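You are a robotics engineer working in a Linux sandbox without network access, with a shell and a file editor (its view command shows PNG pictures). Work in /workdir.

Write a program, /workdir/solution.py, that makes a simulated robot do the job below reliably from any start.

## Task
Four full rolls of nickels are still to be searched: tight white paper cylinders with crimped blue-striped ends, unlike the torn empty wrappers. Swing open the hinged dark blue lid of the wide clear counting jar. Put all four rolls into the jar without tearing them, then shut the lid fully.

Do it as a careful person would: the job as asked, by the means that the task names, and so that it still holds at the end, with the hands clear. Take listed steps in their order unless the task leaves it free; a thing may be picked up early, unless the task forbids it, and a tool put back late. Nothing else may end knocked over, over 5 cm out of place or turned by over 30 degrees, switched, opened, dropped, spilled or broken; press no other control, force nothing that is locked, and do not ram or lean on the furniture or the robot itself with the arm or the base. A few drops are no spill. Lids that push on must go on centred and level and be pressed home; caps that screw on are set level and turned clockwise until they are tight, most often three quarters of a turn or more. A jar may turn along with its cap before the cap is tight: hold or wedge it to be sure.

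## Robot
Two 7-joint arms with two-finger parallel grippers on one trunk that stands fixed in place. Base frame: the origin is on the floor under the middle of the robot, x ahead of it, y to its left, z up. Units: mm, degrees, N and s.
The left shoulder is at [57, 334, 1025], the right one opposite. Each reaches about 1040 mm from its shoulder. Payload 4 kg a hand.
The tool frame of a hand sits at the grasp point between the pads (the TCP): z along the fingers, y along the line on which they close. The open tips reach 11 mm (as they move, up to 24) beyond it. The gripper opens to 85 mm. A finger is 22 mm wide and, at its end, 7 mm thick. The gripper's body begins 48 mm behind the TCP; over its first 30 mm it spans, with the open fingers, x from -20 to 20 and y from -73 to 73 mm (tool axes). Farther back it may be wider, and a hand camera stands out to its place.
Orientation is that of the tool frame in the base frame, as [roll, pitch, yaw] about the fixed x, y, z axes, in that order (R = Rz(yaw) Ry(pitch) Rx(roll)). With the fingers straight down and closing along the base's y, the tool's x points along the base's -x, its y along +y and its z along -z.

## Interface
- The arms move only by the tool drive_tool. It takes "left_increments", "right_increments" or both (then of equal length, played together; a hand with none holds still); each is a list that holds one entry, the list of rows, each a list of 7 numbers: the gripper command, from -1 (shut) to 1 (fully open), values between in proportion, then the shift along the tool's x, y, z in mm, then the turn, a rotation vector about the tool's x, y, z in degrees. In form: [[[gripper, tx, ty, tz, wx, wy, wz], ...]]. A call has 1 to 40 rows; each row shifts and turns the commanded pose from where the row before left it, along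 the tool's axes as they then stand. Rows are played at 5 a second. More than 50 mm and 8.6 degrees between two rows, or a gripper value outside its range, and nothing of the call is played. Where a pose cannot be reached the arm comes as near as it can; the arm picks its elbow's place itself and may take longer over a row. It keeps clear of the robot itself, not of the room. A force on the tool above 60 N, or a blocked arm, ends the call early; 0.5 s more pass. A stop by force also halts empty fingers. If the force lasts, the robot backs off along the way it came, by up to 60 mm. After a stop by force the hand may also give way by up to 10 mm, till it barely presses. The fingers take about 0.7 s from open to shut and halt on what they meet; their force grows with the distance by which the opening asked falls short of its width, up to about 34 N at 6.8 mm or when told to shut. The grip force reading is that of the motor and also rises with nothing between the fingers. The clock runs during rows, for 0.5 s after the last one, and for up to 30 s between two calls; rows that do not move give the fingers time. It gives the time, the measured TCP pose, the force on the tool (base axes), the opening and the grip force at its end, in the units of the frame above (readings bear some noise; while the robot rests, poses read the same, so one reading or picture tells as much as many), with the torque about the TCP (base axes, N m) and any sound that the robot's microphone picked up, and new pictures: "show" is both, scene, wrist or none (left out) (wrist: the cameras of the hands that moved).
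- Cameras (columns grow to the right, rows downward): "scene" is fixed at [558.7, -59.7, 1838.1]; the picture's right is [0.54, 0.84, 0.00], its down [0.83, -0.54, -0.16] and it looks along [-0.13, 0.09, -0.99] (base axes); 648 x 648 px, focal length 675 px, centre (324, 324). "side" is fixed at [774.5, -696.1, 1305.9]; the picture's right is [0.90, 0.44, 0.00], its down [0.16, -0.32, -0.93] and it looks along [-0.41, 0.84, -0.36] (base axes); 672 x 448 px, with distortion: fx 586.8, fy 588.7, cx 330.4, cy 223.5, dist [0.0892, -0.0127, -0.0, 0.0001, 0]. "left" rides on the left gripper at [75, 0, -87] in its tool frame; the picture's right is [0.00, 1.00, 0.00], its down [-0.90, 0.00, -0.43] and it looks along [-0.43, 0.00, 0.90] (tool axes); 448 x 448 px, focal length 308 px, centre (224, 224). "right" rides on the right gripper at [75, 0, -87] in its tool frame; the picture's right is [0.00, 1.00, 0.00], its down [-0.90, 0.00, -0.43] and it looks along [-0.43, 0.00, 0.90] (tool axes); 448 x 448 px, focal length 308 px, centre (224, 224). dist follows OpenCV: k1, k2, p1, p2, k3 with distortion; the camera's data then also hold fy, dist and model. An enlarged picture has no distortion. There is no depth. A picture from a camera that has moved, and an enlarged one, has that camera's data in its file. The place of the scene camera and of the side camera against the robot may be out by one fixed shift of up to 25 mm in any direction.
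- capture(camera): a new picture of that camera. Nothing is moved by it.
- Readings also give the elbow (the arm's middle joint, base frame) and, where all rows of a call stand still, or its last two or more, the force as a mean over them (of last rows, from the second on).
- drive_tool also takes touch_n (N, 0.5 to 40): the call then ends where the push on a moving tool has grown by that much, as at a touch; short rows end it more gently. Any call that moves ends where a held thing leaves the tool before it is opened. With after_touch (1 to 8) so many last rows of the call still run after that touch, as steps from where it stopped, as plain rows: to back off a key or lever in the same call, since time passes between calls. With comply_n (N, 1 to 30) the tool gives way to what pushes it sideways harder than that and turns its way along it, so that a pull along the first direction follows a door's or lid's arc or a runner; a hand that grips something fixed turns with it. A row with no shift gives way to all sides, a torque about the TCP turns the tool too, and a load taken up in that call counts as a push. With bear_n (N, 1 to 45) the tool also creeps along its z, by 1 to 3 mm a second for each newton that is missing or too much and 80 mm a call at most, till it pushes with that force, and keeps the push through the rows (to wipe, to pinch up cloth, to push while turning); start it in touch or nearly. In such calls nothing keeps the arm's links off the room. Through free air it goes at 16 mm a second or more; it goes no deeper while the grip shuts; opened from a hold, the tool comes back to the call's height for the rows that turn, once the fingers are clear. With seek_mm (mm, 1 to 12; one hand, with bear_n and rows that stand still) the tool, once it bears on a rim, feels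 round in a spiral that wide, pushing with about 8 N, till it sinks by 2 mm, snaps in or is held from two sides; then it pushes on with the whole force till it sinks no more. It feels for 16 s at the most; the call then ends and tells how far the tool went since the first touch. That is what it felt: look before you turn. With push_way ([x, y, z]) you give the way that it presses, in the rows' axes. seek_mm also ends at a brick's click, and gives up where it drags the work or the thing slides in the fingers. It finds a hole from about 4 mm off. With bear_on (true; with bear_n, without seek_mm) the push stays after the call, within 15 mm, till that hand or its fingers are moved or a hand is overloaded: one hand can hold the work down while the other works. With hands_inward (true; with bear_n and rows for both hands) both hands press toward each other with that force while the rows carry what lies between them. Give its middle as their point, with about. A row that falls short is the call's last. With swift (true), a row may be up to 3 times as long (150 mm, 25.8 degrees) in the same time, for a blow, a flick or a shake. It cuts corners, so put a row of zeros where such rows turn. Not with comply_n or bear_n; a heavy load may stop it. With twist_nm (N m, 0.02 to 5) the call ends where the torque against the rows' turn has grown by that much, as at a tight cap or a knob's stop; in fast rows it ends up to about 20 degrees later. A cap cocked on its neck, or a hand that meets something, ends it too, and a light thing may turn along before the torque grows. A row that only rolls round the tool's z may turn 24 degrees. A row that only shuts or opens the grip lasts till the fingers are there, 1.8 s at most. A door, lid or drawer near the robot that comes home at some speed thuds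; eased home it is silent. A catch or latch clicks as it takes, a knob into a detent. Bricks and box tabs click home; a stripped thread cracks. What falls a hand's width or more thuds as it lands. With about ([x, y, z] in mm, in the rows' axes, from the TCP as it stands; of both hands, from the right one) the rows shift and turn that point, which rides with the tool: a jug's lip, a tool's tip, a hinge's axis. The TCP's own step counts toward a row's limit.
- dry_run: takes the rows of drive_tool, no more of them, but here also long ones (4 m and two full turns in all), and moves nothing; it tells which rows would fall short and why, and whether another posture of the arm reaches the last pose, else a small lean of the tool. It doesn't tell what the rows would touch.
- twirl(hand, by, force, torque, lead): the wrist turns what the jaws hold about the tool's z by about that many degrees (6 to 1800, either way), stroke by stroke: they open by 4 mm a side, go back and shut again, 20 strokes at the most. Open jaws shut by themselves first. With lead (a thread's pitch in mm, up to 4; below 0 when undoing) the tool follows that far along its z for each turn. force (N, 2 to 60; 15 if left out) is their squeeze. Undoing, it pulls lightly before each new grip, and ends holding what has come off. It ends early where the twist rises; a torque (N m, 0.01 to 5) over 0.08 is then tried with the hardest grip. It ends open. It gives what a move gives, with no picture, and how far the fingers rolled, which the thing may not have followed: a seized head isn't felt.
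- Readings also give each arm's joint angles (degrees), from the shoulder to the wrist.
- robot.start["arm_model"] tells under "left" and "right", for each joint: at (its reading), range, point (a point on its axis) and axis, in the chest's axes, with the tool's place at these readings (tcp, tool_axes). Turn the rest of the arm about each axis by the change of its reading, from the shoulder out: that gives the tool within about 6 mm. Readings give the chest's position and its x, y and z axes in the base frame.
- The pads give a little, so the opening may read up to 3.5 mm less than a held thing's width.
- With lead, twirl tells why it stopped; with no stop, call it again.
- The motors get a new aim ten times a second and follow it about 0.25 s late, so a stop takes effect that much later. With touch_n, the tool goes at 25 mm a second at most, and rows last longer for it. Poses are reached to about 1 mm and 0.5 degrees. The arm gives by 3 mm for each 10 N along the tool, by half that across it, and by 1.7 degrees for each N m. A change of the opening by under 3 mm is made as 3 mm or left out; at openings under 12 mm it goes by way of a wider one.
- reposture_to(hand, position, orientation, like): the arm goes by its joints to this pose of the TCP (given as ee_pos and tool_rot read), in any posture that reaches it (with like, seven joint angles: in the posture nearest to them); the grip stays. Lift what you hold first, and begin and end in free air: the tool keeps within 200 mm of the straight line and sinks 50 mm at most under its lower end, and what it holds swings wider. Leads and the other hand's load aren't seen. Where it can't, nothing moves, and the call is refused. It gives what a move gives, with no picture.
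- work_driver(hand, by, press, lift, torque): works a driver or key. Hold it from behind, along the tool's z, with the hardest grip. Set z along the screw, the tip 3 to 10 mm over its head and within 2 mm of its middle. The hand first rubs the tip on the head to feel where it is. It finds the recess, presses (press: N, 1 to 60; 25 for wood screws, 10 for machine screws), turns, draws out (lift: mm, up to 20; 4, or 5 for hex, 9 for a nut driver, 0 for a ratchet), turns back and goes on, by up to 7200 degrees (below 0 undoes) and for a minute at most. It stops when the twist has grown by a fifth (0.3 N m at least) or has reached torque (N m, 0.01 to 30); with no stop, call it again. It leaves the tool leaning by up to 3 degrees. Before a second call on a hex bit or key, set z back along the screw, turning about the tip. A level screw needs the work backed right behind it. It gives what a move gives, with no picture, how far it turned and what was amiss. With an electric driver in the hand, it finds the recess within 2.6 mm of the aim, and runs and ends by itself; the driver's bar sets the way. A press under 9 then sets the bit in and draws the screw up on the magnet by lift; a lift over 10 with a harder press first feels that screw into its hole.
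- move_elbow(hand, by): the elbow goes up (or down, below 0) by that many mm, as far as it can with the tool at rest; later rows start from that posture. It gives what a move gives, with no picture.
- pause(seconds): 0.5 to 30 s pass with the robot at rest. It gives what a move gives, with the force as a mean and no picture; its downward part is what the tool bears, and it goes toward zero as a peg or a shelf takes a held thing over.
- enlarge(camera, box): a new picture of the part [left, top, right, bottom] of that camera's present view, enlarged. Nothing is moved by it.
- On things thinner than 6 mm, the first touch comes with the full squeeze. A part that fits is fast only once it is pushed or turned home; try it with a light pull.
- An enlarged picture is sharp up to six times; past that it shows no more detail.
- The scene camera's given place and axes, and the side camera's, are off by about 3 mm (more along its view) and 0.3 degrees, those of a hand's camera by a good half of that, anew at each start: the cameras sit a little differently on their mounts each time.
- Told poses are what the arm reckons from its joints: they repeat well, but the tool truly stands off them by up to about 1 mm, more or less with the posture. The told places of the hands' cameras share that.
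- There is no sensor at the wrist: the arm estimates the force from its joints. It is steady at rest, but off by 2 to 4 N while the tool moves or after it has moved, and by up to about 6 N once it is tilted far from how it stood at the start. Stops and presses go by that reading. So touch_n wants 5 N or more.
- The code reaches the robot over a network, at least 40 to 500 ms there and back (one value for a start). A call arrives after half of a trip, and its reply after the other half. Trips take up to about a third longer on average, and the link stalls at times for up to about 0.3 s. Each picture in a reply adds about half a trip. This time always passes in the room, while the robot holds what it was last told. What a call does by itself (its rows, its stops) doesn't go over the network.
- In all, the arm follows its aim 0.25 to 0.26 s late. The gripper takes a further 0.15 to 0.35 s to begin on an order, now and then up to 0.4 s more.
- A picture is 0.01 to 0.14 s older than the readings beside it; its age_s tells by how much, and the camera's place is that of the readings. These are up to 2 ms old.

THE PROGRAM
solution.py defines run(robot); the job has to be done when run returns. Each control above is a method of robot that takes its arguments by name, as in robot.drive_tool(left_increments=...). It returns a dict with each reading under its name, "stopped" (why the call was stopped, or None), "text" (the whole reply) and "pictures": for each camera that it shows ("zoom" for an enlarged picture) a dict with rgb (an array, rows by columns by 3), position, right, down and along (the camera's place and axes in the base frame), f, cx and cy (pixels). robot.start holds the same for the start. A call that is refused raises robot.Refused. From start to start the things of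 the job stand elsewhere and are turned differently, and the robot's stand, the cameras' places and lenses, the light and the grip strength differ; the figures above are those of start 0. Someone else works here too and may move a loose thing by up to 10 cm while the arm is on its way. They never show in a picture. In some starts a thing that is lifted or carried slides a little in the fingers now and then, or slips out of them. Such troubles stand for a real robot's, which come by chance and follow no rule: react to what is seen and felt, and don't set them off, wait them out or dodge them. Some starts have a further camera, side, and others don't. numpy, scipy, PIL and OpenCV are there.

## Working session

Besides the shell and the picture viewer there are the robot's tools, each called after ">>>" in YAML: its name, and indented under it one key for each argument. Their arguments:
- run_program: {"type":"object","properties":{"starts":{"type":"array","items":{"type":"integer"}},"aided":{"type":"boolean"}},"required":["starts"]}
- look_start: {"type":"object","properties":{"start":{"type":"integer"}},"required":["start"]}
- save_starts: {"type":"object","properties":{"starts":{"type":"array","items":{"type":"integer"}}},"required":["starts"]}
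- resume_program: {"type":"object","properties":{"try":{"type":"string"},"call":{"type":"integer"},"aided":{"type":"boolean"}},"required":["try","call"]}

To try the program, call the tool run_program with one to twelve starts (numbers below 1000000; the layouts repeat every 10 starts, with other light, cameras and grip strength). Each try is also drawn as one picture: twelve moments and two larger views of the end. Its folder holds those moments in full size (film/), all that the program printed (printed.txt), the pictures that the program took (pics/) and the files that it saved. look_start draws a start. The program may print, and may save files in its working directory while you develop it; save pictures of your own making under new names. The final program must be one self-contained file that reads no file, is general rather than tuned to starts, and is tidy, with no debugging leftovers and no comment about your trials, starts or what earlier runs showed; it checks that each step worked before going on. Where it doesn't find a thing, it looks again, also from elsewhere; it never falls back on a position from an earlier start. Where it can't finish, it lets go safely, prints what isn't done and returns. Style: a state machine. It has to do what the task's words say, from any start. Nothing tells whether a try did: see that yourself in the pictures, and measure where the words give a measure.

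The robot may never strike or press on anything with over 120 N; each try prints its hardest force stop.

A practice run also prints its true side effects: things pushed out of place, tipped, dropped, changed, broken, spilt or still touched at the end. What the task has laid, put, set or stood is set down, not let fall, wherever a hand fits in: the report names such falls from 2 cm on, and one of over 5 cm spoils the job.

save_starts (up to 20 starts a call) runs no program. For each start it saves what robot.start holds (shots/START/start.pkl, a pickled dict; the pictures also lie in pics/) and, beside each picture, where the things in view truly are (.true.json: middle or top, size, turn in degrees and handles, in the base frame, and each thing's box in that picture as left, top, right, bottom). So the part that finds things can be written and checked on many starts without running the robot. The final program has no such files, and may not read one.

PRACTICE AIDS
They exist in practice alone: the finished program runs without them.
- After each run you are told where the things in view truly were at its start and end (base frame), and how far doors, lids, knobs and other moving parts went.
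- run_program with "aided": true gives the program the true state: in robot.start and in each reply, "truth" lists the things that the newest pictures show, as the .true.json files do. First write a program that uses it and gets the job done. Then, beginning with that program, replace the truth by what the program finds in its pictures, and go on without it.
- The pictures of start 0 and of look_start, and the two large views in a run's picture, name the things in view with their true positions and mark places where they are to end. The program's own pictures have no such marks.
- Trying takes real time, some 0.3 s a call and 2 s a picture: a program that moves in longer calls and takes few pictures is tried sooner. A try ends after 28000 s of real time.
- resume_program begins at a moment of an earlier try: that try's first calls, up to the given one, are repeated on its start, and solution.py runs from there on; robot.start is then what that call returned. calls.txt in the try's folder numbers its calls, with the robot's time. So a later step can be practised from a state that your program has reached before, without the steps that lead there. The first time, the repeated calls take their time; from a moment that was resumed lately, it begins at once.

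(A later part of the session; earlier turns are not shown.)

```bash
cd /workdir; cat src/a_geometry.py src/b_planning.py
```

```text
"""Open the counting jar, stand the four nickel rolls in it and shut it again.

The job is a state machine (class Job). Things are found coarsely with the
fixed cameras and measured with a hand's camera just before they are touched.
The lid is swung with its tab caught loosely between the fingers. The hand is
wider than the jar, so each roll goes in upright, held by its upper end; a roll
that lies down is first stood up on the table.

Units are mm and degrees, in the base frame. A pose is six numbers: the TCP's
place, the lean of the hand (the wrist's tilt toward x and toward y) and its
spin (the heading of the hand's camera).
"""
import itertools
from dataclasses import dataclass, replace

import cv2
import numpy as np
from scipy import ndimage
from scipy.spatial import ConvexHull
from scipy.spatial.transform import Rotation

ROLL_COUNT = 4
ROLL_RADIUS = 11.5
ROLL_LENGTH = 79.0
CRIMP_RADIUS = 10.3
STRIPE_COUNT = 18

JAR_RADIUS = 55.0
JAR_BORE = 52.0
JAR_HEIGHT = 130.0
JAR_FLOOR = 4.0

# The lid is measured from its hinge: along the lid, across it, and up from it.
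HINGE_OFFSET = 58.5
HINGE_HEIGHT = 133.0
LID_RADIUS = 57.0
LID_UNDERSIDE = -3.0
LID_TOP = 9.0
LID_OPEN = 110.0
LID_AJAR = 4.0
TAB_END = 128.5
TAB_HALF_WIDTH = 14.0
TAB_UNDERSIDE = 3.5
TAB_TOP = 8.5

FULL_OPENING = 85.0
GRASP_OPENINGS = (50.0, 35.0)
TAB_OPENING = 38.0
HOLD_OPENING = 15.0
RELEASE_OPENING = 28.0
END_DEPTH = 14.5
SLOT_OFFSET = 23.0
HOVER = 95.0

TABLE_LEVELS = np.arange(-450.0, -100.0, 75.0)  # heights to try, from the chest
HEIGHT_DOUBT = np.array([-20.0, 20.0])  # heights to try, from one that another camera gave
RESTAND_COST = 12.0  # what standing a roll up and taking it anew counts for in planning
MOST_SETBACKS = 14
MOST_STATES = 200
MOST_ROWS = 40

# A hand's camera in the tool's axes, and a line of sight that passes well clear of the fingers.
CAMERA_PLACE = np.array([75.0, 0.0, -87.0])
CAMERA_SIGHT = np.array([-0.14, 0.0, 0.99])
AHEAD = np.array([1.0, 0.0, 0.0])
UP = np.array([0.0, 0.0, 1.0])


# ---------------------------------------------------------------- geometry

def length(vectors):
    return np.linalg.norm(vectors, axis=-1)


def unit(vectors):
    return vectors / np.maximum(length(vectors), 1e-9)[..., None]


def dot(first, second):
    return np.sum(first * second, axis=-1)


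def sin(degrees):
    return np.sin(np.radians(degrees))


def cos(degrees):
    return np.cos(np.radians(degrees))


def wrap(degrees):
    return (degrees + 180.0) % 360.0 - 180.0


def direction(heading):
    """The level unit vector, or vectors, with this heading."""
    return np.stack([cos(heading), sin(heading), np.zeros_like(heading, float)], -1)


def heading_of(vector):
    return np.degrees(np.arctan2(vector[..., 1], vector[..., 0]))


def apart(first, second):
    """The level distance between places."""
    return length(np.asarray(first)[..., :2] - np.asarray(second)[..., :2])


def axes_of(poses):
    """The tool's axes, as matrix columns, at a pose or at each of many."""
    poses = np.asarray(poses, float)
    flat = poses.reshape(-1, 6)
    x = direction(flat[:, 5])
    z = np.broadcast_to(-UP, x.shape)
    lean = Rotation.from_rotvec(np.c_[-flat[:, 4], flat[:, 3], 0 * flat[:, 3]], degrees=True)
    axes = lean.as_matrix() @ np.stack([x, np.cross(z, x), z], -1)
    return axes.reshape(poses.shape[:-1] + (3, 3))


def pose_of(place, axes):
    back = -axes[:, 2]
    lean = unit(back[:2]) * np.degrees(np.arccos(np.clip(back[2], -1, 1)))
    upright = Rotation.from_rotvec([lean[1], -lean[0], 0], degrees=True).apply(axes[:, 0].copy())
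    return np.r_[place, lean, heading_of(upright)]


def shifted(poses, shift):
    moved = np.array(poses, float)
    moved[..., :3] += shift
    return moved


def backed_off(poses, distance):
    return shifted(poses, -distance * axes_of(poses)[..., 2])


def pose_gaps(poses, pose):
    """How unlike a pose each of these is, in millimetres plus degrees."""
    return (length(poses[:, :3] - pose[:3]) + length(poses[:, 3:5] - pose[3:5])
            + abs(wrap(poses[:, 5] - pose[5])))


def unwound(poses):
    """The same poses without jumps of a whole turn in their spin."""
    poses = np.array(poses, float)
    poses[:, 5] = np.unwrap(poses[:, 5], period=360.0)
    return poses


def in_steps(waypoints, step, turn, eased=False):
    """Poses along straight legs, at most `step` mm and `turn` degrees apart."""
    poses = [np.asarray(waypoints[0], float)]
    for first, second in zip(waypoints[:-1], waypoints[1:]):
        leg = np.asarray(second) - first
        size = max(length(leg[:3]) / step, (length(leg[3:5]) + abs(leg[5])) / turn)
        if size < 1e-3:
            continue
        shares = np.ones(int(np.ceil(size)))
        if eased:
            shares = np.r_[0.2, 0.6, shares[1:], 0.6, 0.2] if size > 1 else np.array([0.6, 0.4])
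        poses.extend(first + np.outer(np.cumsum(shares) / shares.sum(), leg))
    return np.array(poses)


def box_distance(*excesses):
    """Signed distance to a box or cylinder, from the excess over each half size."""
    outside = np.sqrt(sum(np.maximum(excess, 0) ** 2 for excess in excesses))
    return outside + np.minimum(np.maximum.reduce(excesses), 0)


@dataclass(eq=False)
class Jar:
    foot: np.ndarray
    heading: float
    lid: float

    @property
    def is_open(self):
        return self.lid > 95.0

    @property
    def front(self):
        """The level direction from the hinge to the shut lid's tab."""
        return direction(self.heading)

    @property
    def across(self):
        return direction(self.heading + 90.0)

    @property
    def rim(self):
        return self.foot + JAR_HEIGHT * UP

    @property
    def hinge(self):
        return self.foot - HINGE_OFFSET * self.front + HINGE_HEIGHT * UP

    def swung(self, angle):
        """Rows: along, across and up from a lid that stands at this angle."""
        return np.array([cos(angle) * self.front + sin(angle) * UP, self.across,
                         cos(angle) * UP - sin(angle) * self.front])

    def on_lid(self, points):
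        return self.hinge + np.asarray(points) @ self.swung(self.lid)

    def wall_distance(self, points):
        radius = apart(points, self.foot)
        return box_distance(np.maximum(radius - JAR_RADIUS, JAR_BORE - radius),
                            points[..., 2] - self.rim[2])

    def lid_distance(self, points):
        along, across, up = np.moveaxis((points - self.hinge) @ self.swung(self.lid).T, -1, 0)
        middle = along - HINGE_OFFSET
        disc = box_distance(np.hypot(middle, across) - LID_RADIUS, abs(up - 3.5) - 6.5)
        tab = box_distance(abs(middle - 3.5) - 66.5, abs(across) - 16.0, abs(up - 4.0) - 6.0)
        counter = box_distance(abs(middle) - 6.0, abs(across) - 14.0, abs(up + 8.0) - 10.0)
        return np.minimum.reduce([disc, tab, counter])

    def distance(self, points):
        body = box_distance(apart(points, self.foot) - JAR_RADIUS, points[..., 2] - self.rim[2])
        return np.minimum(body, self.lid_distance(points))


@dataclass(eq=False)
class Roll:
    middle: np.ndarray
    axis: np.ndarray

    @property
    def stands(self):
        return abs(self.axis[2]) > 0.7

    @property
    def top(self):
        return self.middle + UP * (ROLL_LENGTH / 2 if self.stands else ROLL_RADIUS)

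    def distance(self, points):
        offset = points - self.middle
        along = offset @ self.axis
        radius = np.sqrt(np.maximum(dot(offset, offset) - along ** 2, 0))
        return box_distance(radius - ROLL_RADIUS, abs(along) - ROLL_LENGTH / 2)

    def surface(self):
        rings = Rotation.align_vectors(self.axis, UP)[0].apply(
            ROLL_RADIUS * direction(np.arange(0.0, 360.0, 45.0)))
        spine = np.outer(np.linspace(-0.5, 0.5, 6) * ROLL_LENGTH, self.axis)
        return (self.middle + spine[:, None] + rings).reshape(-1, 3)


def standing_roll(foot):
    return Roll(np.asarray(foot, float) + UP * ROLL_LENGTH / 2, UP)


# ---------------------------------------------------------------- the robot's shape and reach

def finger_reach(opening):
    """How far the fingertips stand out beyond the TCP at this opening."""
    return np.sqrt(57.15 ** 2 - (opening / 2 - 4.9) ** 2) - 32.5


def hand_surface(opening):
    """Points on the hand and the wrist, in the tool's axes."""
    tip, pad = finger_reach(opening), opening / 2
    knuckle = (np.interp(opening, [23, 85], [65, 73]), np.interp(opening, [23, 85], [-70, -85]))
    pad_outline = [(pad, tip - 38), (pad, tip), (pad + 6.5, tip), (pad + 13.5, tip - 7),
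                   (pad + 13.5, tip - 37)]
    link_outline = [(pad + 13.5, tip - 38), (pad + 27, tip - 44), (pad + 32, tip - 50), knuckle,
                    (knuckle[0] - 6, knuckle[1] - 10)]
    strut_outline = [(pad + 13, tip - 42), (20, -85)]
    points = []
    for outline, half_width, spacing in ((pad_outline, 11, 9), (link_outline, 14, 9),
                                         (strut_outline, 20, 16)):
        for first, second in zip(outline[:-1], outline[1:]):
            count = int(np.ceil(length(np.subtract(second, first)) / spacing))
            for y, z in np.linspace(first, second, count, endpoint=False):
                points += [(x, side * y, z) for x in (-half_width, half_width) for side in (-1, 1)]
    for xs, ys, zs in (((-54,), (-16, 0, 16), (-82, -102, -122)),
                       ((62, 85, 96), (-15, 15), (-80, -100)),
                       ((50, 77), (-45, 0, 45), (-132, -160)),
                       ((-20, 20), (0,), (-48,))):
        points += itertools.product(xs, ys, zs)
    ring = direction(np.arange(0.0, 360.0, 36.0))
    for z in range(-90, -370, -30):
        points += list(ring * (39 if z > -200 else 48) + z * UP)
    return np.array(points, float)


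def placed(points, poses):
    """Points given in the tool's axes, in the base frame at each pose."""
    poses = np.asarray(poses)
    return poses[..., None, :3] + points @ np.swapaxes(axes_of(poses), -1, -2)


def clearance(points, poses, obstacles):
    """For each pose, the least distance from these points of the tool to any obstacle."""
    cloud = placed(points, poses)
    return np.min([distance(cloud).min(-1) for distance in obstacles], 0)


class Arm:
    """One arm's reach, reckoned with its elbow straight up."""

    def __init__(self, name, start):
        model = start["arm_model"][name]
        points = np.array(model["point"] + [model["tcp"]]) @ np.array(start["chest axes"])
        points += start["chest position"]
        self.name = name
        self.shoulder = np.r_[points[0, :2], points[1, 2]]
        self.trunk = np.array(start["chest position"])
        self.upper = length(points[3] - points[1])
        self.fore = length(points[5] - points[3])
        self.hand = length(points[7] - points[5])
        self.sense = np.sign(model["axis"][0][2])
        self.outward = np.sign(self.shoulder[1])
        self.rest = np.r_[self.shoulder + [310, 200 * self.outward, 130], 0, 0, 0]

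    def joints(self, poses):
        """The wrist's place and the seven joint angles at these poses."""
        axes = axes_of(poses)
        tool = axes[..., 2]
        wrist = np.asarray(poses)[..., :3] - self.hand * tool
        span, line = length(wrist - self.shoulder), unit(wrist - self.shoulder)

        def corner(side, other):
            cosine = (span ** 2 + side ** 2 - other ** 2) / (2 * span * side)
            return np.degrees(np.arccos(np.clip(cosine, -1, 1)))

        def twist(first, second, about):
            return np.degrees(np.arctan2(dot(np.cross(first, second), about), dot(first, second)))

        raised, dropped = corner(self.upper, self.fore), corner(self.fore, self.upper)
        level = unit(np.cross(UP, line))
        forearm = cos(dropped)[..., None] * line - sin(dropped)[..., None] * np.cross(line, level)
        bend = unit(np.cross(forearm, tool))
        return wrist, np.stack([
            self.sense * heading_of(line), np.degrees(np.arccos(line[..., 2])) - raised, 0 * span,
            raised + dropped, -self.sense * twist(level, bend, forearm), twist(forearm, tool, bend),
            -self.sense * twist(np.cross(tool, bend), axes[..., 0], tool)], -1)

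    def strain(self, poses):
        """0 for an easy pose, 1 near a limit, infinite where the arm should not go."""
        wrist, joints = self.joints(poses)
        joints = abs(joints)
        spare = self.upper + self.fore - length(wrist - self.shoulder)
        measures = ((spare, 50, 8), (joints[..., 3], 120, 139), (joints[..., 4], 90, 150),
                    (joints[..., 5], 98, 114), (joints[..., 5], 40, 16), (joints[..., 6], 125, 166),
                    (apart(wrist, self.trunk), 300, 220), (apart(wrist, self.shoulder), 240, 150))
        shares = np.array([np.maximum((value - easy) / (limit - easy), 0)
                           for value, easy, limit in measures])
        return np.where(shares.max(0) > 1, np.inf, np.sum(shares ** 2, 0))


def crowding(gap, wanted, least):
    """A cost that grows as a gap falls short of what is wanted; infinite below the least."""
    return np.where(gap < least, np.inf, (np.maximum(wanted - gap, 0) / (wanted - least)) ** 2)


def effort(waypoints):
    legs = np.diff(waypoints, axis=0)
    return np.sum(length(legs[:, :3]) + 2.0 * length(legs[:, 3:5]) + 0.7 * abs(legs[:, 5]))


def plan_route(arm, start, goal, points, obstacles, margin=22.0):
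    """The shortest of a family of arches from pose to pose that is free and in reach.

    Where an end is closer to something than the margin, the route should draw away from it.
    """
    ends = np.array([start, goal])
    end_gaps = clearance(points, ends, obstacles) - 3.0
    least = min(margin, *end_gaps)
    toward_shoulder = unit((arm.shoulder - (start + goal)[:3] / 2)[:2])
    detours = [np.zeros(3)] + [size * direction(heading) for size in (90.0, 180.0)
                               for heading in range(0, 360, 45)]
    nearest = wrap(goal[5] - start[5])
    routes = []
    for spin in (nearest, nearest - np.copysign(360.0, nearest)):
        end = np.r_[goal[:5], start[5] + spin]
        routes.append(np.array([start, end]))
        for first, rise, steep, detour, lean in itertools.product(
                (start, backed_off(start, HOVER)), (0, 50, 110, 190), (0.0, 0.5, 1.0),
                detours, (None, 0.0, 25.0)):
            height = max(first[2], end[2]) + rise
            middle = shifted((first + end) / 2, detour)
            middle[2] = height
            if lean is not None:
                middle[3:5] = lean * toward_shoulder
            routes.append(np.array([start, first, shifted(first, steep * (height - first[2]) * UP), middle,
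                                    shifted(end, steep * (height - end[2]) * UP), end]))
    allowed = min(arm.strain(start), 3.0) + 0.3
    best, best_cost = None, np.inf
    for route in sorted(routes, key=effort):
        if effort(route) >= best_cost:
            break
        poses = in_steps(route, 12.0, 5.0)[1:]
        if not len(poses):
            return route
        strain = arm.strain(poses)
        if np.isinf(arm.strain(start)):
            strain = strain[min(np.argmax(np.isfinite(strain)), 10):]
        cost = effort(route) + 250.0 * max(strain.max() - max(allowed, strain[-1] + 0.3), 0)
        if cost < best_cost and clearance(points, poses[::6], obstacles).min() >= least:
            gaps = clearance(points, poses, obstacles)
            wanted = (end_gaps + 0.15 * length(poses[:, None, :3] - ends[:, :3])).min(1).clip(max=margin)
            cost += 40.0 * max((wanted - gaps).max(), 0)
            if cost < best_cost and gaps.min() >= least:
                best, best_cost = route, cost
    return best


# ---------------------------------------------------------------- swinging the lid

@dataclass
class Swing:
    """A way to swing the lid with its edge caught loosely between the fingers.

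    One pad lies under the tab like a ramp, `ramp` degrees from level, and steepens
    to `last` as the lid rises. The hand may lie over toward the hinge's line by
    `skew`, which eases to `last_skew`. `side` tells which finger is the lower one.
    """
    arm: Arm
    ramp: float
    last: float
    skew: float
    last_skew: float
    side: int

    def pose(self, jar, angle, depth, opening, gap=0.0, behind=0.0):
        """The pose at which the tab of a lid at this angle is `depth` inside the fingers.

        The lower pad is `gap` off the lid; with `behind` at 1 the upper pad bears the lid instead.
        """
        slope = np.interp(angle, [self.ramp - 10, LID_OPEN], [self.ramp, self.last])
        skew = np.interp(angle, [45, LID_OPEN], [self.skew, self.last_skew])
        outward, across, normal = jar.swung(slope)
        edge, inner = HINGE_OFFSET + LID_RADIUS, TAB_END - depth
        lid = replace(jar, lid=angle)
        under = [(TAB_END, 0, TAB_UNDERSIDE)]
        if inner < edge - 2:
            under += [(edge, 0, LID_UNDERSIDE), (inner if slope < angle else edge, 0, LID_UNDERSIDE)]
        elif slope < angle:
            under += [(inner, 0, TAB_UNDERSIDE)]
        under = lid.on_lid(under)
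        lower = (under @ normal).min()
        upper = lid.on_lid((TAB_END, 0, TAB_TOP)) @ normal
        face = lower + behind * (upper - opening - lower) - gap
        corner = under[0] + (face - under[0] @ normal) * normal - depth * outward
        back = cos(skew) * outward + sin(skew) * across
        tip = corner - np.clip(skew / 30, -1, 1) * 11 * (cos(skew) * across - sin(skew) * outward)
        y = self.side * normal
        return pose_of(tip + normal * opening / 2 + back * finger_reach(opening),
                       np.column_stack([np.cross(back, y), y, -back]))

    def rising(self, jar):
        """Poses and openings that open the lid and lay it against its stop.

        The pad draws outward all the way up: dragging inward, it would tip the light jar.
        """
        angles = np.r_[0.0:6.0:2.0, 6.0:84.0:3.0, 84.0:110.1:2.0]
        depths = np.interp(angles, [0, 75, 96, 106], [14.5, 9, 9.5, 12])
        openings = np.interp(angles, [10, 60, 92, 102], [TAB_OPENING, 20, 20, 30])
        behind = np.interp(angles, [90, 98], [0, 1])
        return np.array([self.pose(jar, angle, depth, opening, behind=share) for angle, depth, opening, share
                         in zip(angles, depths, openings, behind)]), openings

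    def falling(self, jar):
        """Poses and openings that take the lid off its stop and ease it shut."""
        angles = np.r_[jar.lid - 2:22.0:-3.5, 22.0:6.0:-2.0, 6.0:3.0:-1.0, 3.0:-1.6:-0.3]
        depths = np.interp(angles, [12, 35, 60], [12.5, 12.5, 25])
        openings = np.interp(angles, [10, 45], [TAB_OPENING, 25])
        return np.array([self.pose(jar, *row) for row in zip(angles, depths, openings)]), openings

    def at_tab(self, jar):
        """From free air to just under the shut lid's tab."""
        under = self.pose(jar, 0.0, 14.5, TAB_OPENING, gap=5.0)
        outward = jar.swung(self.ramp)[0]
        return np.array([backed_off(shifted(under, 45 * outward + 20 * UP), 30),
                         shifted(under, 30 * outward), under])

    def at_edge(self, jar):
        """From free air to astride the open lid's edge."""
        angle = jar.lid if jar.is_open else LID_OPEN
        astride = self.pose(jar, angle, 25.0, 25.0, gap=3.0)
        return np.array([shifted(astride, 60 * jar.swung(angle)[0]), astride])


def plan_swings(arms, jar, obstacles):
    """Ways to swing the lid with their costs, the easiest first."""
    options = []
    points = hand_surface(TAB_OPENING)
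    for arm, ramp, last, skew, keep, side in itertools.product(
            arms, (35, 40, 45, 55), (90, 105), (0, -25, 25, -45, 45, -60, 60, -75, 75), (0, 1), (-1, 1)):
        if keep and not skew:
            continue
        swing = Swing(arm, ramp, last, skew, skew * keep, side)
        entry = swing.at_tab(jar)
        if np.isinf(arm.strain(entry).max()):
            continue
        arc = [swing.pose(jar, angle, 14.5, 25.0) for angle in range(0, 111, 10)]
        poses = np.vstack([entry, arc, swing.at_edge(jar)[::-1]])
        cost = (arm.strain(poses).max() + crowding(clearance(points, poses[:7], obstacles).min(), 25, 10)
                + (skew / 80) ** 2 + (1 - keep) * abs(skew) / 60 + ((ramp - 35) / 14) ** 2)
        if np.isfinite(cost):
            options.append((cost, swing))
    return sorted(options, key=lambda option: option[0])


# ---------------------------------------------------------------- moving the rolls

def grip_on(lean, depth):
    """A held roll, in the tool's axes: the fingertips meet its axis `depth` from its upper end."""
    axis = np.array([sin(lean), 0.0, -cos(lean)])
    return Roll(UP * finger_reach(2 * ROLL_RADIUS) - (ROLL_LENGTH / 2 - depth) * axis, axis)


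END_GRIPS = [grip_on(lean, END_DEPTH) for lean in (15, -15)]
SIDE_GRIPS = [grip_on(lean, depth) for lean, depth in
              ((-45, 45), (-55, 38), (-32, 45), (-45, 24), (-58, 22), (65, 36), (78, 26))]


def upright_poses(held, middle):
    """Poses, all the way round, that hold this roll upright with its middle at this place."""
    axes = Rotation.align_vectors(UP, held.axis)[0].as_matrix()
    pose = pose_of(-axes @ held.middle, axes)
    spins = np.arange(0.0, 360.0, 15.0)
    turns = Rotation.from_rotvec(np.outer(spins, UP), degrees=True)
    return np.c_[middle + turns.apply(pose[:3]), turns.apply(np.r_[pose[3:5], 0])[:, :2],
                 pose[5] + spins]


def grasp_poses(held, roll):
    """Poses at which the fingers would get this hold on a roll."""
    if roll.stands:
        return upright_poses(held, roll.middle)
    poses = []
    for sense in (1, -1):
        axes = Rotation.align_vectors([sense * roll.axis, UP], [held.axis, -UP],
                                      weights=[np.inf, 1])[0].as_matrix()
        poses.append(pose_of(roll.middle + UP - axes @ held.middle, axes))
    return np.array(poses)


def free_slots(jar, inside):
    """In each quarter of the jar, the best place for one more upright roll, and its cost."""
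    grid = np.array([(x, y, 0.0) for x in range(-27, 28) for y in range(-27, 28)])
    grid = grid[length(grid) < 27]
    for quarter in (45.0, 135.0, 225.0, 315.0):
        miss = length(grid - SLOT_OFFSET * direction(jar.heading + quarter))
        places = jar.foot + grid + UP * (JAR_FLOOR + ROLL_LENGTH / 2)
        cost = np.where(miss < 17, (miss / 7) ** 2, np.inf)
        for roll in inside:
            if roll.stands:
                cost = cost + 3 * crowding(roll.distance(places) - ROLL_RADIUS, 8.0, 1.0)
        if np.isfinite(cost.min()):
            yield places[cost.argmin()], cost.min()


def plan_deposit(arm, held, jar, inside, shunned=()):
    """The cost and pose at which to let an upright roll go, as deep in the jar as the hand fits."""
    points = hand_surface(RELEASE_OPENING)
    best = (np.inf, None)
    for place, slot_cost in free_slots(jar, inside):
        slot_cost += 4 * sum(apart(place, other) < ROLL_RADIUS for other in shunned)
        poses = upright_poses(held, place)
        fingertips = placed(UP[None] * finger_reach(2 * ROLL_RADIUS), poses[0])[0]
        for depth in (45, 43, 41, 37, 30):
            rise = max(jar.rim[2] - depth - fingertips[2], 0.0)
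            path = shifted(np.repeat(poses[:, None], 4, 1), np.outer(rise + np.array([0, 25, 60, 130]), UP))
            cost = (slot_cost + 0.12 * rise + 0.3 * max(rise - 19, 0) + arm.strain(path).max(1)
                    + 2 * crowding(clearance(points, path[:, 0], [jar.wall_distance]), 6.0, 1.5)
                    + 2 * crowding(clearance(points, path, [jar.lid_distance]).min(1), 10.0, 2.0))
            for roll in inside:
                cost = cost + crowding(clearance(points, path[:, 0], [roll.distance]), 2.0, 0.0)
            if cost.min() < best[0]:
                best = (cost.min(), path[cost.argmin(), 0])
    return best


def approach_costs(arm, poses, opening, obstacles, table):
    """The cost of passing to and from each of these poses, along the fingers and straight up."""
    points = hand_surface(opening)
    path = np.stack([backed_off(poses, distance) for distance in (0, 20, 40, 65, HOVER)]
                    + [shifted(poses, 25.0 * UP)], 1)
    height = placed(points[points[:, 2] < -20], poses)[..., 2].min(-1) - table
    return (arm.strain(path).max(1) + crowding(height, 35.0, 10.0)
            + 4 * crowding(clearance(points, path, obstacles).min(1), 18.0, 1.0))


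def plan_standing(arm, held, spots, obstacles, table):
    """The cost and pose at which to stand a held roll on one of these (spot, cost) pairs."""
    best = (np.inf, None)
    for spot, spot_cost in spots:
        if spot_cost < best[0]:
            poses = upright_poses(held, standing_roll(spot).middle)
            cost = (spot_cost + approach_costs(arm, poses, GRASP_OPENINGS[0], obstacles, table)
                    + arm.strain(shifted(poses, 60 * UP)))
            if cost.min() < best[0]:
                best = (cost.min(), poses[cost.argmin()])
    return best


@dataclass
class Grasp:
    arm: Arm
    held: Roll
    pose: np.ndarray
    opening: float
    cost: float


def plan_grasp(arm, held, roll, obstacles, table, shunned=()):
    """The easiest way for this arm to get this hold on a roll, unlike the poses that have failed."""
    poses = grasp_poses(held, roll)
    bother = abs(wrap(poses[:, 5] - arm.pose[5])) / 600
    for pose in shunned:
        bother += 3 * (pose_gaps(poses, pose) < 40)
    options = []
    for rank, opening in enumerate(GRASP_OPENINGS):
        cost = approach_costs(arm, poses, opening, obstacles, table) + bother + 0.5 * rank
        options.append(Grasp(arm, held, poses[cost.argmin()], opening, cost.min()))
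    return min(options, key=lambda grasp: grasp.cost)


def plan_looks(arm, target, distance):
    """Poses from which the hand's camera sees a place from above, the easiest first."""
    options = []
    for spin, lean, bearing in itertools.product(range(0, 360, 30), (0, 12, 24), range(0, 360, 60)):
        if lean or not bearing:
            options.append(np.r_[0, 0, 0, lean * direction(bearing)[:2], spin])
    poses = np.array(options)
    axes = axes_of(poses)
    sight = axes @ CAMERA_SIGHT
    poses[:, :3] = target - distance * sight - axes @ CAMERA_PLACE
    cost = (arm.strain(poses) + (length(sight[:, :2]) / sin(20)) ** 2
            + abs(wrap(poses[:, 5] - arm.pose[5])) / 200 + length(poses[:, :3] - arm.pose[:3]) / 600)
    return [(cost[index], poses[index]) for index in np.argsort(cost) if np.isfinite(cost[index])]
```

```bash
cd /workdir; cat src/d_hand.py
```

```text
# ---------------------------------------------------------------- driving a hand

class Setback(Exception):
    """A step did not work; the message says what was seen or felt."""


class Hand(Arm):
    """An arm with its gripper: what it reads and how it is moved."""

    def __init__(self, robot, name):
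        super().__init__(name, robot.start)
        self.robot = robot
        self.opening = FULL_OPENING
        self.held = None
        self.read(robot.start)

    def read(self, reply):
        axes = Rotation.from_euler("xyz", reply[f"{self.name}_tool_rot"], degrees=True).as_matrix()
        self.pose = pose_of(np.array(reply[f"{self.name}_ee_pos"]), axes)
        self.width = reply[f"{self.name}_grip_width"]
        self.force = np.array(reply[f"{self.name}_ft_force"])
        self.stopped = reply.get("stopped")

    @property
    def holds(self):
        return self.opening == HOLD_OPENING and abs(self.width - 2 * ROLL_RADIUS) < 4.5

    @property
    def surface(self):
        points = hand_surface(max(self.opening, self.width))
        return points if self.held is None else np.vstack([points, self.held.surface()])

    def hide_in(self, view):
        """Blank out the fingers, and what they hold, in a picture of this hand's camera."""
        points = hand_surface(self.width)
        points = points[(points[:, 2] > -75) & (abs(points[:, 0]) < 21)]
        for side in (-1, 1):
            view.hide(placed(points[side * points[:, 1] > 0], self.pose))
        if self.held is not None:
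            view.hide(self.carried().surface())

    def carried(self):
        """The held roll in the base frame."""
        axes = axes_of(self.pose)
        return Roll(self.pose[:3] + axes @ self.held.middle, axes @ self.held.axis)

    def misses(self, pose, slack=4.0):
        turn = Rotation.from_matrix(axes_of(self.pose).T @ axes_of(pose)).magnitude()
        return length(self.pose[:3] - pose[:3]) > slack or np.degrees(turn) > slack

    def follow(self, poses, openings=None, **options):
        """Drive through these poses, one to a row. Tells whether it ran to the end."""
        openings = np.broadcast_to(self.opening if openings is None else openings, len(poses))
        poses = np.vstack([self.pose, poses])
        axes = axes_of(poses)
        inverse = np.swapaxes(axes[:-1], 1, 2)
        rows = np.c_[np.clip(2 * openings / FULL_OPENING - 1, -1, 1),
                     (inverse @ np.diff(poses[:, :3], axis=0)[..., None])[..., 0],
                     Rotation.from_matrix(inverse @ axes[1:]).as_rotvec(degrees=True)]
        for part in np.array_split(np.arange(len(rows)), np.ceil(len(rows) / MOST_ROWS)):
            self.opening = float(openings[part[-1]])
            increments = {f"{self.name}_increments": [rows[part].tolist()]}
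            self.read(self.robot.drive_tool(**increments, **options))
            if self.stopped or self.misses(poses[part[-1] + 1], 12.0):
                return False
        return True

    def move(self, *waypoints, step=20.0, turn=5.0, opening=None, **options):
        return self.take(unwound([self.pose, *waypoints]), step, turn, opening, **options)

    def take(self, route, step, turn, opening=None, **options):
        poses = in_steps(route, step, turn, eased=True)
        return self.follow(np.vstack([poses[1:], poses[-1]]), opening, **options)

    def insist(self, ran):
        """Make sure that a move ran to its end and that the hand still has what it held."""
        if self.held is not None and not self.holds:
            raise Setback(f"the roll slipped out of the {self.name} hand")
        if not ran:
            raise Setback(f"the {self.name} hand fell short: {self.stopped or 'out of reach'}")

    def go(self, *waypoints, **options):
        """Move through free air, and end exactly at the last pose."""
        self.insist(self.move(*waypoints, **options))
        self.settle(waypoints[-1])

    def settle(self, pose):
        """Take out what is left between the hand and this nearby pose."""
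        if self.misses(pose, 0.7):
            self.move(pose)
        self.insist(not self.misses(pose))

    def grip(self, opening):
        self.follow([self.pose] * 2, opening)

    def release(self, opening):
        self.grip(opening)
        self.held = None

    def unwind(self):
        """Rise, then go to the rest pose by the joints, ending with the elbow up."""
        self.move(shifted(self.pose, UP * max(self.rest[2] - self.pose[2], 0)))
        orientation = Rotation.from_matrix(axes_of(self.rest)).as_euler("xyz", degrees=True)
        self.read(self.robot.reposture_to(hand=self.name, position=self.rest[:3].tolist(),
                                          orientation=orientation.tolist(),
                                          like=self.joints(self.rest)[1].tolist()))
        self.insist(not self.misses(self.rest))
```

```bash
cd /workdir; cat src/e_job.py
```

```text
# ---------------------------------------------------------------- the job

class Job:
    """The state machine. Each state is a method that returns the next one."""

    def __init__(self, robot):
        self.robot = robot
        self.hands = [Hand(robot, name) for name in ("right", "left")]
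        self.hand = self.hands[0]
        self.offsets = {"scene": np.zeros(3)}
        self.table = None
        self.jar = None
        self.rolls = []            # rolls believed to be outside the jar
        self.inside = []           # rolls last seen standing in it
        self.count = 0             # rolls seen in it or let go in it
        self.searched = False      # no roll has gone astray since the last search
        self.spots = []            # bare places on which a roll can stand
        self.roll = None           # the roll that is being fetched
        self.doubted = None        # where the last check before a touch failed
        self.way_out = None        # the pose to draw back to if the present step fails
        self.empty_places = []
        self.failed_grasps = []
        self.failed_slots = []
        self.swings = 0
        self.setbacks = 0

    def run(self):
        state = self.get_ready
        for _ in range(MOST_STATES):
            try:
                state = state()
            except (Setback, self.robot.Refused) as setback:
                print(f"{state.__name__}: {setback}")
                self.setbacks += 1
                state = self.recover
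            if state is None or self.setbacks > MOST_SETBACKS:
                break
        self.withdraw()
        self.report()

    # ------------------------------------------------------------ moving

    def obstacles(self, but=None):
        things = [] if self.jar is None else [self.jar]
        return [thing.distance for thing in things + self.rolls if thing is not but]

    def above(self, height):
        return lambda points: points[..., 2] - height

    def travel(self, hand, pose, opening=None):
        """Bring a hand to a pose in free air; the other hand makes room first."""
        if hand is not self.hand:
            self.park()
            self.hand = hand
        floor = placed(hand.surface, [hand.pose, pose])[..., 2].min() - 25.0
        floor = floor - 40.0 if self.table is None else min(floor, self.table + 50.0)
        route = plan_route(hand, hand.pose, pose, hand.surface, self.obstacles() + [self.above(floor)])
        if route is None:
            raise Setback(f"no free way for the {hand.name} hand")
        hand.insist(hand.take(route, 40.0 if hand.held is None else 30.0, 7.0, opening))
        hand.settle(pose)

    def park(self):
        """Take the working hand out of the way and out of the scene camera's view."""
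        hand = self.hand
        if hand.misses(hand.rest):
            try:
                self.travel(hand, hand.rest)
            except Setback:
                hand.unwind()

    def draw_back(self):
        """Leave the step that failed by the way the hand came, and note a roll that has slipped."""
        hand = self.hand
        if hand.held is not None and not hand.holds:
            below = standing_roll(np.r_[hand.carried().middle[:2], self.table])
            self.rolls = merged(self.rolls, self.outside([below]))
            self.searched = False
            hand.release(RELEASE_OPENING)
        if hand.held is None and hand.opening < RELEASE_OPENING:
            hand.grip(RELEASE_OPENING)
        if self.way_out is not None:
            hand.move(self.way_out, step=10.0)
        self.way_out = None

    def withdraw(self):
        """Set down whatever is still held and take the hands clear."""
        for step in (self.draw_back, self.stand_up, self.lower_and_release, self.park):
            try:
                if self.hand.held is not None or step in (self.draw_back, self.park):
                    step()
            except (Setback, self.robot.Refused) as setback:
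                print(f"{step.__name__}: {setback}")

    def lower_and_release(self):
        hand = self.hand
        start, drop = hand.pose, hand.carried().surface()[:, 2].min() - self.table
        hand.move(shifted(start, -(drop + 5.0) * UP), step=5.0, touch_n=6.0)
        hand.release(RELEASE_OPENING)
        hand.move(start)

    def report(self):
        shut = self.jar is not None and self.jar.lid < LID_AJAR
        if self.jar is None:
            print("Not done: the jar was not found.")
        elif self.count >= ROLL_COUNT and not self.rolls and shut:
            print("Done: all four rolls are in the jar and its lid is shut.")
        else:
            print(f"Not done: {self.count} of {ROLL_COUNT} rolls are known to be in the jar,"
                  f" and its lid is {'shut' if shut else 'not shut'}.")

    # ------------------------------------------------------------ looking

    def capture(self, camera):
        return View(self.robot.capture(camera=camera)["pictures"][camera], self.offsets[camera])

    def close_up(self, camera, view, place, radius):
        """An enlarged picture of the part of a camera's view around a place."""
        half = min(radius * view.scale(place), view.size.min() / 2)
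        middle = np.clip(view.pixels(place), half, view.size - half)
        box = np.r_[middle - half, middle + half].round().astype(int).tolist()
        return View(self.robot.enlarge(camera=camera, box=box)["pictures"]["zoom"], self.offsets[camera])

    def hand_view(self, place=None, radius=None):
        """A picture from the working hand, or a close-up, with the hand itself blanked out."""
        view = self.capture(self.hand.name)
        if place is not None:
            view = self.close_up(self.hand.name, view, place, radius)
        self.hand.hide_in(view)
        return view

    def overview(self):
        """A picture of the scene camera, which is calibrated on the jar as a hand has measured it."""
        self.park()
        view = self.capture("scene")
        seen = search_jar(self.close_up("scene", view, self.jar.rim, 170.0),
                          self.table + HEIGHT_DOUBT, self.jar.foot)
        if seen is not None and length(self.jar.foot - seen.foot) < 45.0:
            view.place += self.jar.foot - seen.foot
            self.offsets["scene"] += view.axes @ (self.jar.foot - seen.foot)
        return view

    def look_at(self, place, distance, change_hands=False):
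        """Bring the handiest camera over a place. Tells whether one could get there."""
        hands = self.hands if self.hand.held is None else [self.hand]
        options = [(cost + (-3.0 if change_hands else 1.5) * (hand is not self.hand), hand, pose)
                   for hand in hands for cost, pose in plan_looks(hand, place, distance)]
        for _, hand, pose in sorted(options, key=lambda option: option[0])[:40]:
            if clearance(hand.surface, pose, self.obstacles() + [self.above(place[2])]) > 25.0:
                self.travel(hand, pose)
                return True
        return False

    def places_in_reach(self, height):
        """A coarse grid over the table in front of the robot, from its middle outward."""
        middle = np.r_[self.hand.trunk[:2], height] + 620.0 * AHEAD
        grid = level_grid(middle, 360.0, 180.0).reshape(-1, 3)
        return sorted(grid[abs(grid[:, 0] - middle[0]) < 200], key=lambda place: apart(place, middle))

    def outside(self, rolls):
        return [roll for roll in rolls if apart(roll.middle, self.jar.foot) > JAR_RADIUS]

    def vain_looks(self, place):
        return sum(apart(place, empty) < 15.0 for empty in self.empty_places)

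    def checked(self, passed, place):
        """Whether to go on after a check. A failed one is heeded once: a look from above then decides."""
        again = self.doubted is not None and apart(self.doubted, place) < 5.0
        self.doubted = None if passed or again else place
        return passed or again

    def jar_in_place(self):
        """Check, just before touching the jar, that it has not been moved."""
        view = self.hand_view()
        seen, contrasts = fit_jar(view, self.jar, shift=3.0, turn=0.0)
        sight, miss = unit(self.jar.rim - view.place), seen.foot - self.jar.foot
        miss -= (miss @ sight) * sight
        passed = agreement(np.hstack(contrasts), 0.35) > 0.33 and length(miss) < 5.0
        if passed:
            self.jar = replace(self.jar, foot=self.jar.foot + miss * [0.5, 0.5, 0.0])
        return self.checked(passed, self.jar.foot)

    def sight_jar(self):
        """Look for the jar around its last place: from over its mouth, then from high over its lid."""
        tables = self.jar.foot[2] + HEIGHT_DOUBT if self.table is None else [self.table]
        for place, distance in ((self.jar.rim, 320.0), (self.jar.on_lid((HINGE_OFFSET, 0, 0)), 390.0)):
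            if self.look_at(place, distance):
                jar = search_jar(self.hand_view(), tables, self.jar.foot)
                if jar is not None:
                    return jar
        return None

    def sight_roll(self, view, radius):
        """Update the rolls around the one being fetched, and return it if it is there."""
        seen = self.outside(search_rolls(view, np.r_[self.roll.middle[:2], self.table], radius))
        others = [roll for roll in self.rolls if roll is not self.roll]
        self.rolls = merged(seen, others)
        new = [roll for roll in seen if all(apart(roll.middle, other.middle) > 15.0 for other in others)]
        return min(new, key=lambda roll: apart(roll.middle, self.roll.middle), default=None)

    # ------------------------------------------------------------ choosing

    def choose_swing(self):
        """The easiest way to swing the lid; after one that failed, the next one."""
        options = plan_swings(self.hands, self.jar, self.obstacles(but=self.jar) + [self.above(self.table)])
        if not options:
            raise Setback("neither hand can swing the lid")
        return options[min(3 * self.swings, len(options) - 1)][1]

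    def deposit_costs(self):
        return {(hand, held): plan_deposit(hand, held, self.jar, self.inside, self.failed_slots)[0]
                for hand in self.hands for held in END_GRIPS}

    def standing_spots(self, roll, deposit_costs):
        """Free spots for a roll, each with the cost of getting it there and on into the jar."""
        obstacles, options = self.obstacles(but=roll), []
        for spot in sorted(self.spots, key=lambda spot: apart(spot, roll.middle)):
            if (all(apart(spot, other) > 45.0 for other, _ in options)
                    and min(distance(spot + ROLL_RADIUS * UP) for distance in obstacles) > 45.0):
                onward = min(cost + plan_grasp(hand, held, standing_roll(spot), obstacles, self.table).cost
                             for (hand, held), cost in deposit_costs.items())
                options.append((spot, onward + apart(spot, roll.middle) / 200))
        return sorted(options, key=lambda option: option[1])

    def choose_grasp(self, roll):
        """The best grasp on a roll with which it can also be put where it has to go."""
        obstacles, deposit_costs = self.obstacles(but=roll), self.deposit_costs()
        grasps = []
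        for hand, (rank, held) in itertools.product(self.hands, enumerate(END_GRIPS + SIDE_GRIPS)):
            if roll.stands or held in SIDE_GRIPS:
                grasp = plan_grasp(hand, held, roll, obstacles, self.table, self.failed_grasps)
                grasps.append(replace(grasp, cost=grasp.cost + 0.1 * rank + 0.7 * (hand is not self.hand)))
        cost, best = min(((grasp.cost + deposit_costs.get((grasp.arm, grasp.held), np.inf), grasp)
                          for grasp in grasps), key=lambda option: option[0])
        if cost > RESTAND_COST:
            spots = self.standing_spots(roll, deposit_costs)
            for grasp in sorted(grasps, key=lambda grasp: grasp.cost):
                if spots and grasp.cost + RESTAND_COST + spots[0][1] < cost:
                    rest = RESTAND_COST + plan_standing(grasp.arm, grasp.held, spots, obstacles, self.table)[0]
                    if grasp.cost + rest < cost:
                        cost, best = grasp.cost + rest, grasp
        if np.isinf(cost):
            raise Setback("neither hand can take the roll to the jar")
        return best

    # ------------------------------------------------------------ states

    def get_ready(self):
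        """Calibrate each hand's camera on its own fingers, and clear the view of the table."""
        for hand in self.hands:
            self.offsets[hand.name] = np.zeros(3)
            self.offsets[hand.name] = camera_offset(self.capture(hand.name), hand.pose, hand.width)
        for hand in self.hands:
            hand.unwind()
        return self.find_jar

    def find_jar(self):
        tables = self.hand.trunk[2] + TABLE_LEVELS if self.table is None else [self.table]
        if self.hand.held is None:
            self.park()
        jar = search_jar(self.capture("scene"), tables)
        for place in self.places_in_reach(max(tables) + JAR_HEIGHT):
            if jar is None and self.look_at(place, 320.0):
                jar = search_jar(self.hand_view(), tables)
        if jar is None:
            raise Setback("the jar is nowhere to be seen")
        self.jar = jar
        return self.inspect_jar

    def inspect_jar(self):
        """Measure the jar from above, and see how its lid stands and what is in it."""
        jar = self.sight_jar()
        if jar is None:
            self.setbacks += 1
            return self.find_jar
        if apart(jar.foot, self.jar.foot) > 40.0:
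            self.jar = jar
            return self.inspect_jar
        view = self.hand_view(jar.rim, 150.0)
        if self.table is None:
            jar = fit_jar(view, jar, rise=4.0)[0]
            self.table = jar.foot[2]
        swung = fit_jar(view, jar, swing=4.0)[0]
        self.jar = swung if LID_AJAR < swung.lid < LID_OPEN - LID_AJAR else fit_jar(view, jar)[0]
        self.rolls = self.outside(self.rolls)
        if self.jar.is_open:
            seen = standing_rolls(view, self.jar.foot + JAR_FLOOR * UP, JAR_BORE)
            self.inside = [roll for roll in seen if apart(roll.middle, self.jar.foot) < JAR_BORE]
            self.count = max(self.count, len(self.inside))
        return self.decide

    def decide(self):
        if self.hand.held is not None:
            return self.put_in_jar if self.jar.is_open else self.stand_up
        if len(self.inside) >= ROLL_COUNT:
            self.rolls = []
        elif not self.searched and len(self.inside) + len(self.rolls) < ROLL_COUNT:
            return self.find_rolls
        if self.rolls:
            return self.inspect_roll if self.jar.is_open else self.open_lid
        if self.jar.is_open:
            return self.shut_lid
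        return self.open_lid if self.jar.lid > LID_AJAR else None

    def find_rolls(self):
        """Search the table with the scene camera and then, if that is not enough, with a hand's."""
        def add(view, place):
            found = self.outside(search_rolls(view, place, 135.0))
            self.rolls = merged(self.rolls, [roll for roll in found if self.vain_looks(roll.middle) < 3])

        scene, self.rolls = self.overview(), []
        for place in self.places_in_reach(self.table):
            if len(self.inside) + len(self.rolls) < ROLL_COUNT and scene.shows(place, -100.0):
                add(self.close_up("scene", scene, place + 40 * UP, 145.0), place)
        for place in self.places_in_reach(self.table):
            if self.count + len(self.rolls) < ROLL_COUNT and self.look_at(place, 400.0):
                add(self.hand_view(place + 40 * UP, 135.0), place)
        self.spots += bare_spots(scene, self.jar, self.rolls)
        self.searched = True
        return self.decide

    def open_lid(self):
        swing = self.choose_swing()
        hand = swing.arm
        self.travel(hand, swing.at_tab(self.jar)[0], TAB_OPENING)
        if not self.jar_in_place():
            return self.inspect_jar
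        self.swings += 1
        _, self.way_out, under = entry = swing.at_tab(self.jar)
        hand.go(entry[1], step=10.0)
        hand.insist(hand.move(under, step=5.0, touch_n=8.0))
        hand.settle(under)
        self.jar = replace(self.jar, lid=LID_OPEN)
        self.swing_lid(*swing.rising(self.jar))
        hand.grip(GRASP_OPENINGS[0])
        hand.go(swing.at_edge(self.jar)[0])
        return self.confirm_swing(self.jar.lid)

    def shut_lid(self):
        swing = self.choose_swing()
        hand = swing.arm
        self.travel(hand, swing.at_edge(self.jar)[0], GRASP_OPENINGS[0])
        if not self.jar_in_place():
            return self.inspect_jar
        self.swings += 1
        self.way_out, astride = swing.at_edge(self.jar)
        hand.go(astride, step=10.0)
        poses, openings = swing.falling(self.jar)
        hand.grip(openings[0])
        self.swing_lid(poses, openings)
        self.jar = replace(self.jar, lid=0.0)
        clear, beside, under = swing.at_tab(self.jar)
        hand.go(under, step=1.5)
        hand.go(beside, clear)
        return self.confirm_swing(self.jar.lid)

    def swing_lid(self, poses, openings):
        hand = self.hand
        ran = hand.follow(poses, openings)
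        self.way_out = None if ran else backed_off(hand.pose, 60.0)
        hand.insist(ran)

    def confirm_swing(self, wanted):
        """Look whether the lid stands as it should now."""
        state = self.inspect_jar()
        if abs(self.jar.lid - wanted) <= (LID_OPEN - 95.0 if wanted else LID_AJAR):
            self.swings = 0
            return state
        raise Setback(f"the lid stands at {self.jar.lid:.0f} degrees")

    def inspect_roll(self):
        """Look from above at the next roll: a standing one first, and the nearest to the jar."""
        self.roll = min(self.rolls, key=lambda roll: (
            sum(apart(pose, roll.middle) < 40 for pose in self.failed_grasps) // 2,
            not roll.stands, apart(roll.middle, self.jar.foot)))
        place = self.roll.middle
        if not self.look_at(self.roll.top, 290.0, change_hands=self.vain_looks(place) > 0):
            self.failed_grasps.append(np.r_[place, 0, 0, 0])
            raise Setback("no camera gets over the roll")
        self.roll = self.sight_roll(self.hand_view(place, 125.0), 120.0)
        if self.roll is None:
            self.empty_places.append(place)
            self.searched = False
            return self.decide
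        return self.take_roll if apart(self.roll.middle, place) < 50.0 else self.inspect_roll

    def take_roll(self):
        roll = self.roll
        self.failed_grasps.append(np.r_[roll.middle, 0, 0, 0])
        grasp = self.choose_grasp(roll)
        hand, self.failed_grasps[-1] = grasp.arm, grasp.pose
        self.travel(hand, backed_off(grasp.pose, HOVER), grasp.opening)
        seen = self.sight_roll(self.hand_view(roll.middle, 80.0), 70.0)
        passed = seen is not None and apart(seen.middle, roll.middle) < 8.0 and abs(seen.axis @ roll.axis) > 0.98
        if not self.checked(passed, roll.middle):
            self.failed_grasps.pop()
            self.rolls = merged(self.rolls, [roll] if seen is None else [])
            return self.inspect_roll
        roll = seen if passed else roll
        self.rolls = merged([roll], self.rolls)
        poses = grasp_poses(grasp.held, roll)
        pose, self.way_out = poses[pose_gaps(poses, grasp.pose).argmin()], hand.pose
        hand.go(backed_off(pose, 50.0 if roll.stands else 35.0))
        if hand.move(pose, step=5.0, touch_n=8.0):
            hand.settle(pose)
        hand.insist(not hand.misses(pose))
        hand.grip(HOLD_OPENING)
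        if not hand.holds:
            hand.grip(grasp.opening)
            raise Setback("the fingers did not shut on a roll")
        hand.held = grasp.held
        self.rolls.remove(roll)
        self.failed_grasps.pop()
        if roll.stands:
            self.spots.append(np.r_[roll.middle[:2], self.table])
        hand.go(shifted(pose, 25.0 * UP), step=8.0)
        self.way_out = None
        return self.put_in_jar

    def stand_up(self):
        """Stand the held roll on a bare spot, from which it can be taken by its end."""
        hand = self.hand
        spots = self.standing_spots(hand.carried(), self.deposit_costs())
        _, pose = plan_standing(hand, hand.held, [(spot, min(cost, 50.0)) for spot, cost in spots],
                                self.obstacles(), self.table)
        if pose is None:
            raise Setback("there is no spot for the roll")
        self.travel(hand, shifted(pose, 40.0 * UP))
        self.way_out = backed_off(hand.pose, HOVER)
        hand.move(shifted(pose, -10.0 * UP), step=2.0, touch_n=6.0)
        self.roll = standing_roll(np.r_[hand.carried().middle[:2], self.table])
        self.rolls.append(self.roll)
        hand.release(GRASP_OPENINGS[0])
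        hand.go(backed_off(hand.pose, HOVER))
        self.way_out = None
        return self.inspect_roll if self.jar.is_open else self.inspect_jar

    def put_in_jar(self):
        hand = self.hand
        if hand.held not in END_GRIPS:
            return self.stand_up
        _, pose = plan_deposit(hand, hand.held, self.jar, self.inside, self.failed_slots)
        if pose is None:
            return self.stand_up
        foot = self.jar.foot
        self.travel(hand, shifted(pose, 130.0 * UP))
        if not self.jar_in_place():
            return self.inspect_jar
        pose = shifted(pose, self.jar.foot - foot)
        self.way_out = shifted(pose, 130.0 * UP)
        hand.settle(self.way_out)
        hand.move(pose, step=5.0, touch_n=7.0)
        if hand.holds and hand.misses(pose, 22.0):
            self.failed_slots.append(hand.carried().middle)
            raise Setback("the roll met something on its way into the jar")
        self.count += 1
        hand.release(RELEASE_OPENING)
        hand.go(shifted(hand.pose, 70.0 * UP), step=12.0)
        self.way_out, self.failed_slots, self.searched = None, [], False
        return self.inspect_jar

    def recover(self):
        self.draw_back()
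        if len(self.offsets) <= len(self.hands):
            return self.get_ready
        if self.hand.held is None:
            self.park()
        return self.find_jar if self.table is None else self.inspect_jar


def run(robot):
    Job(robot).run()
```

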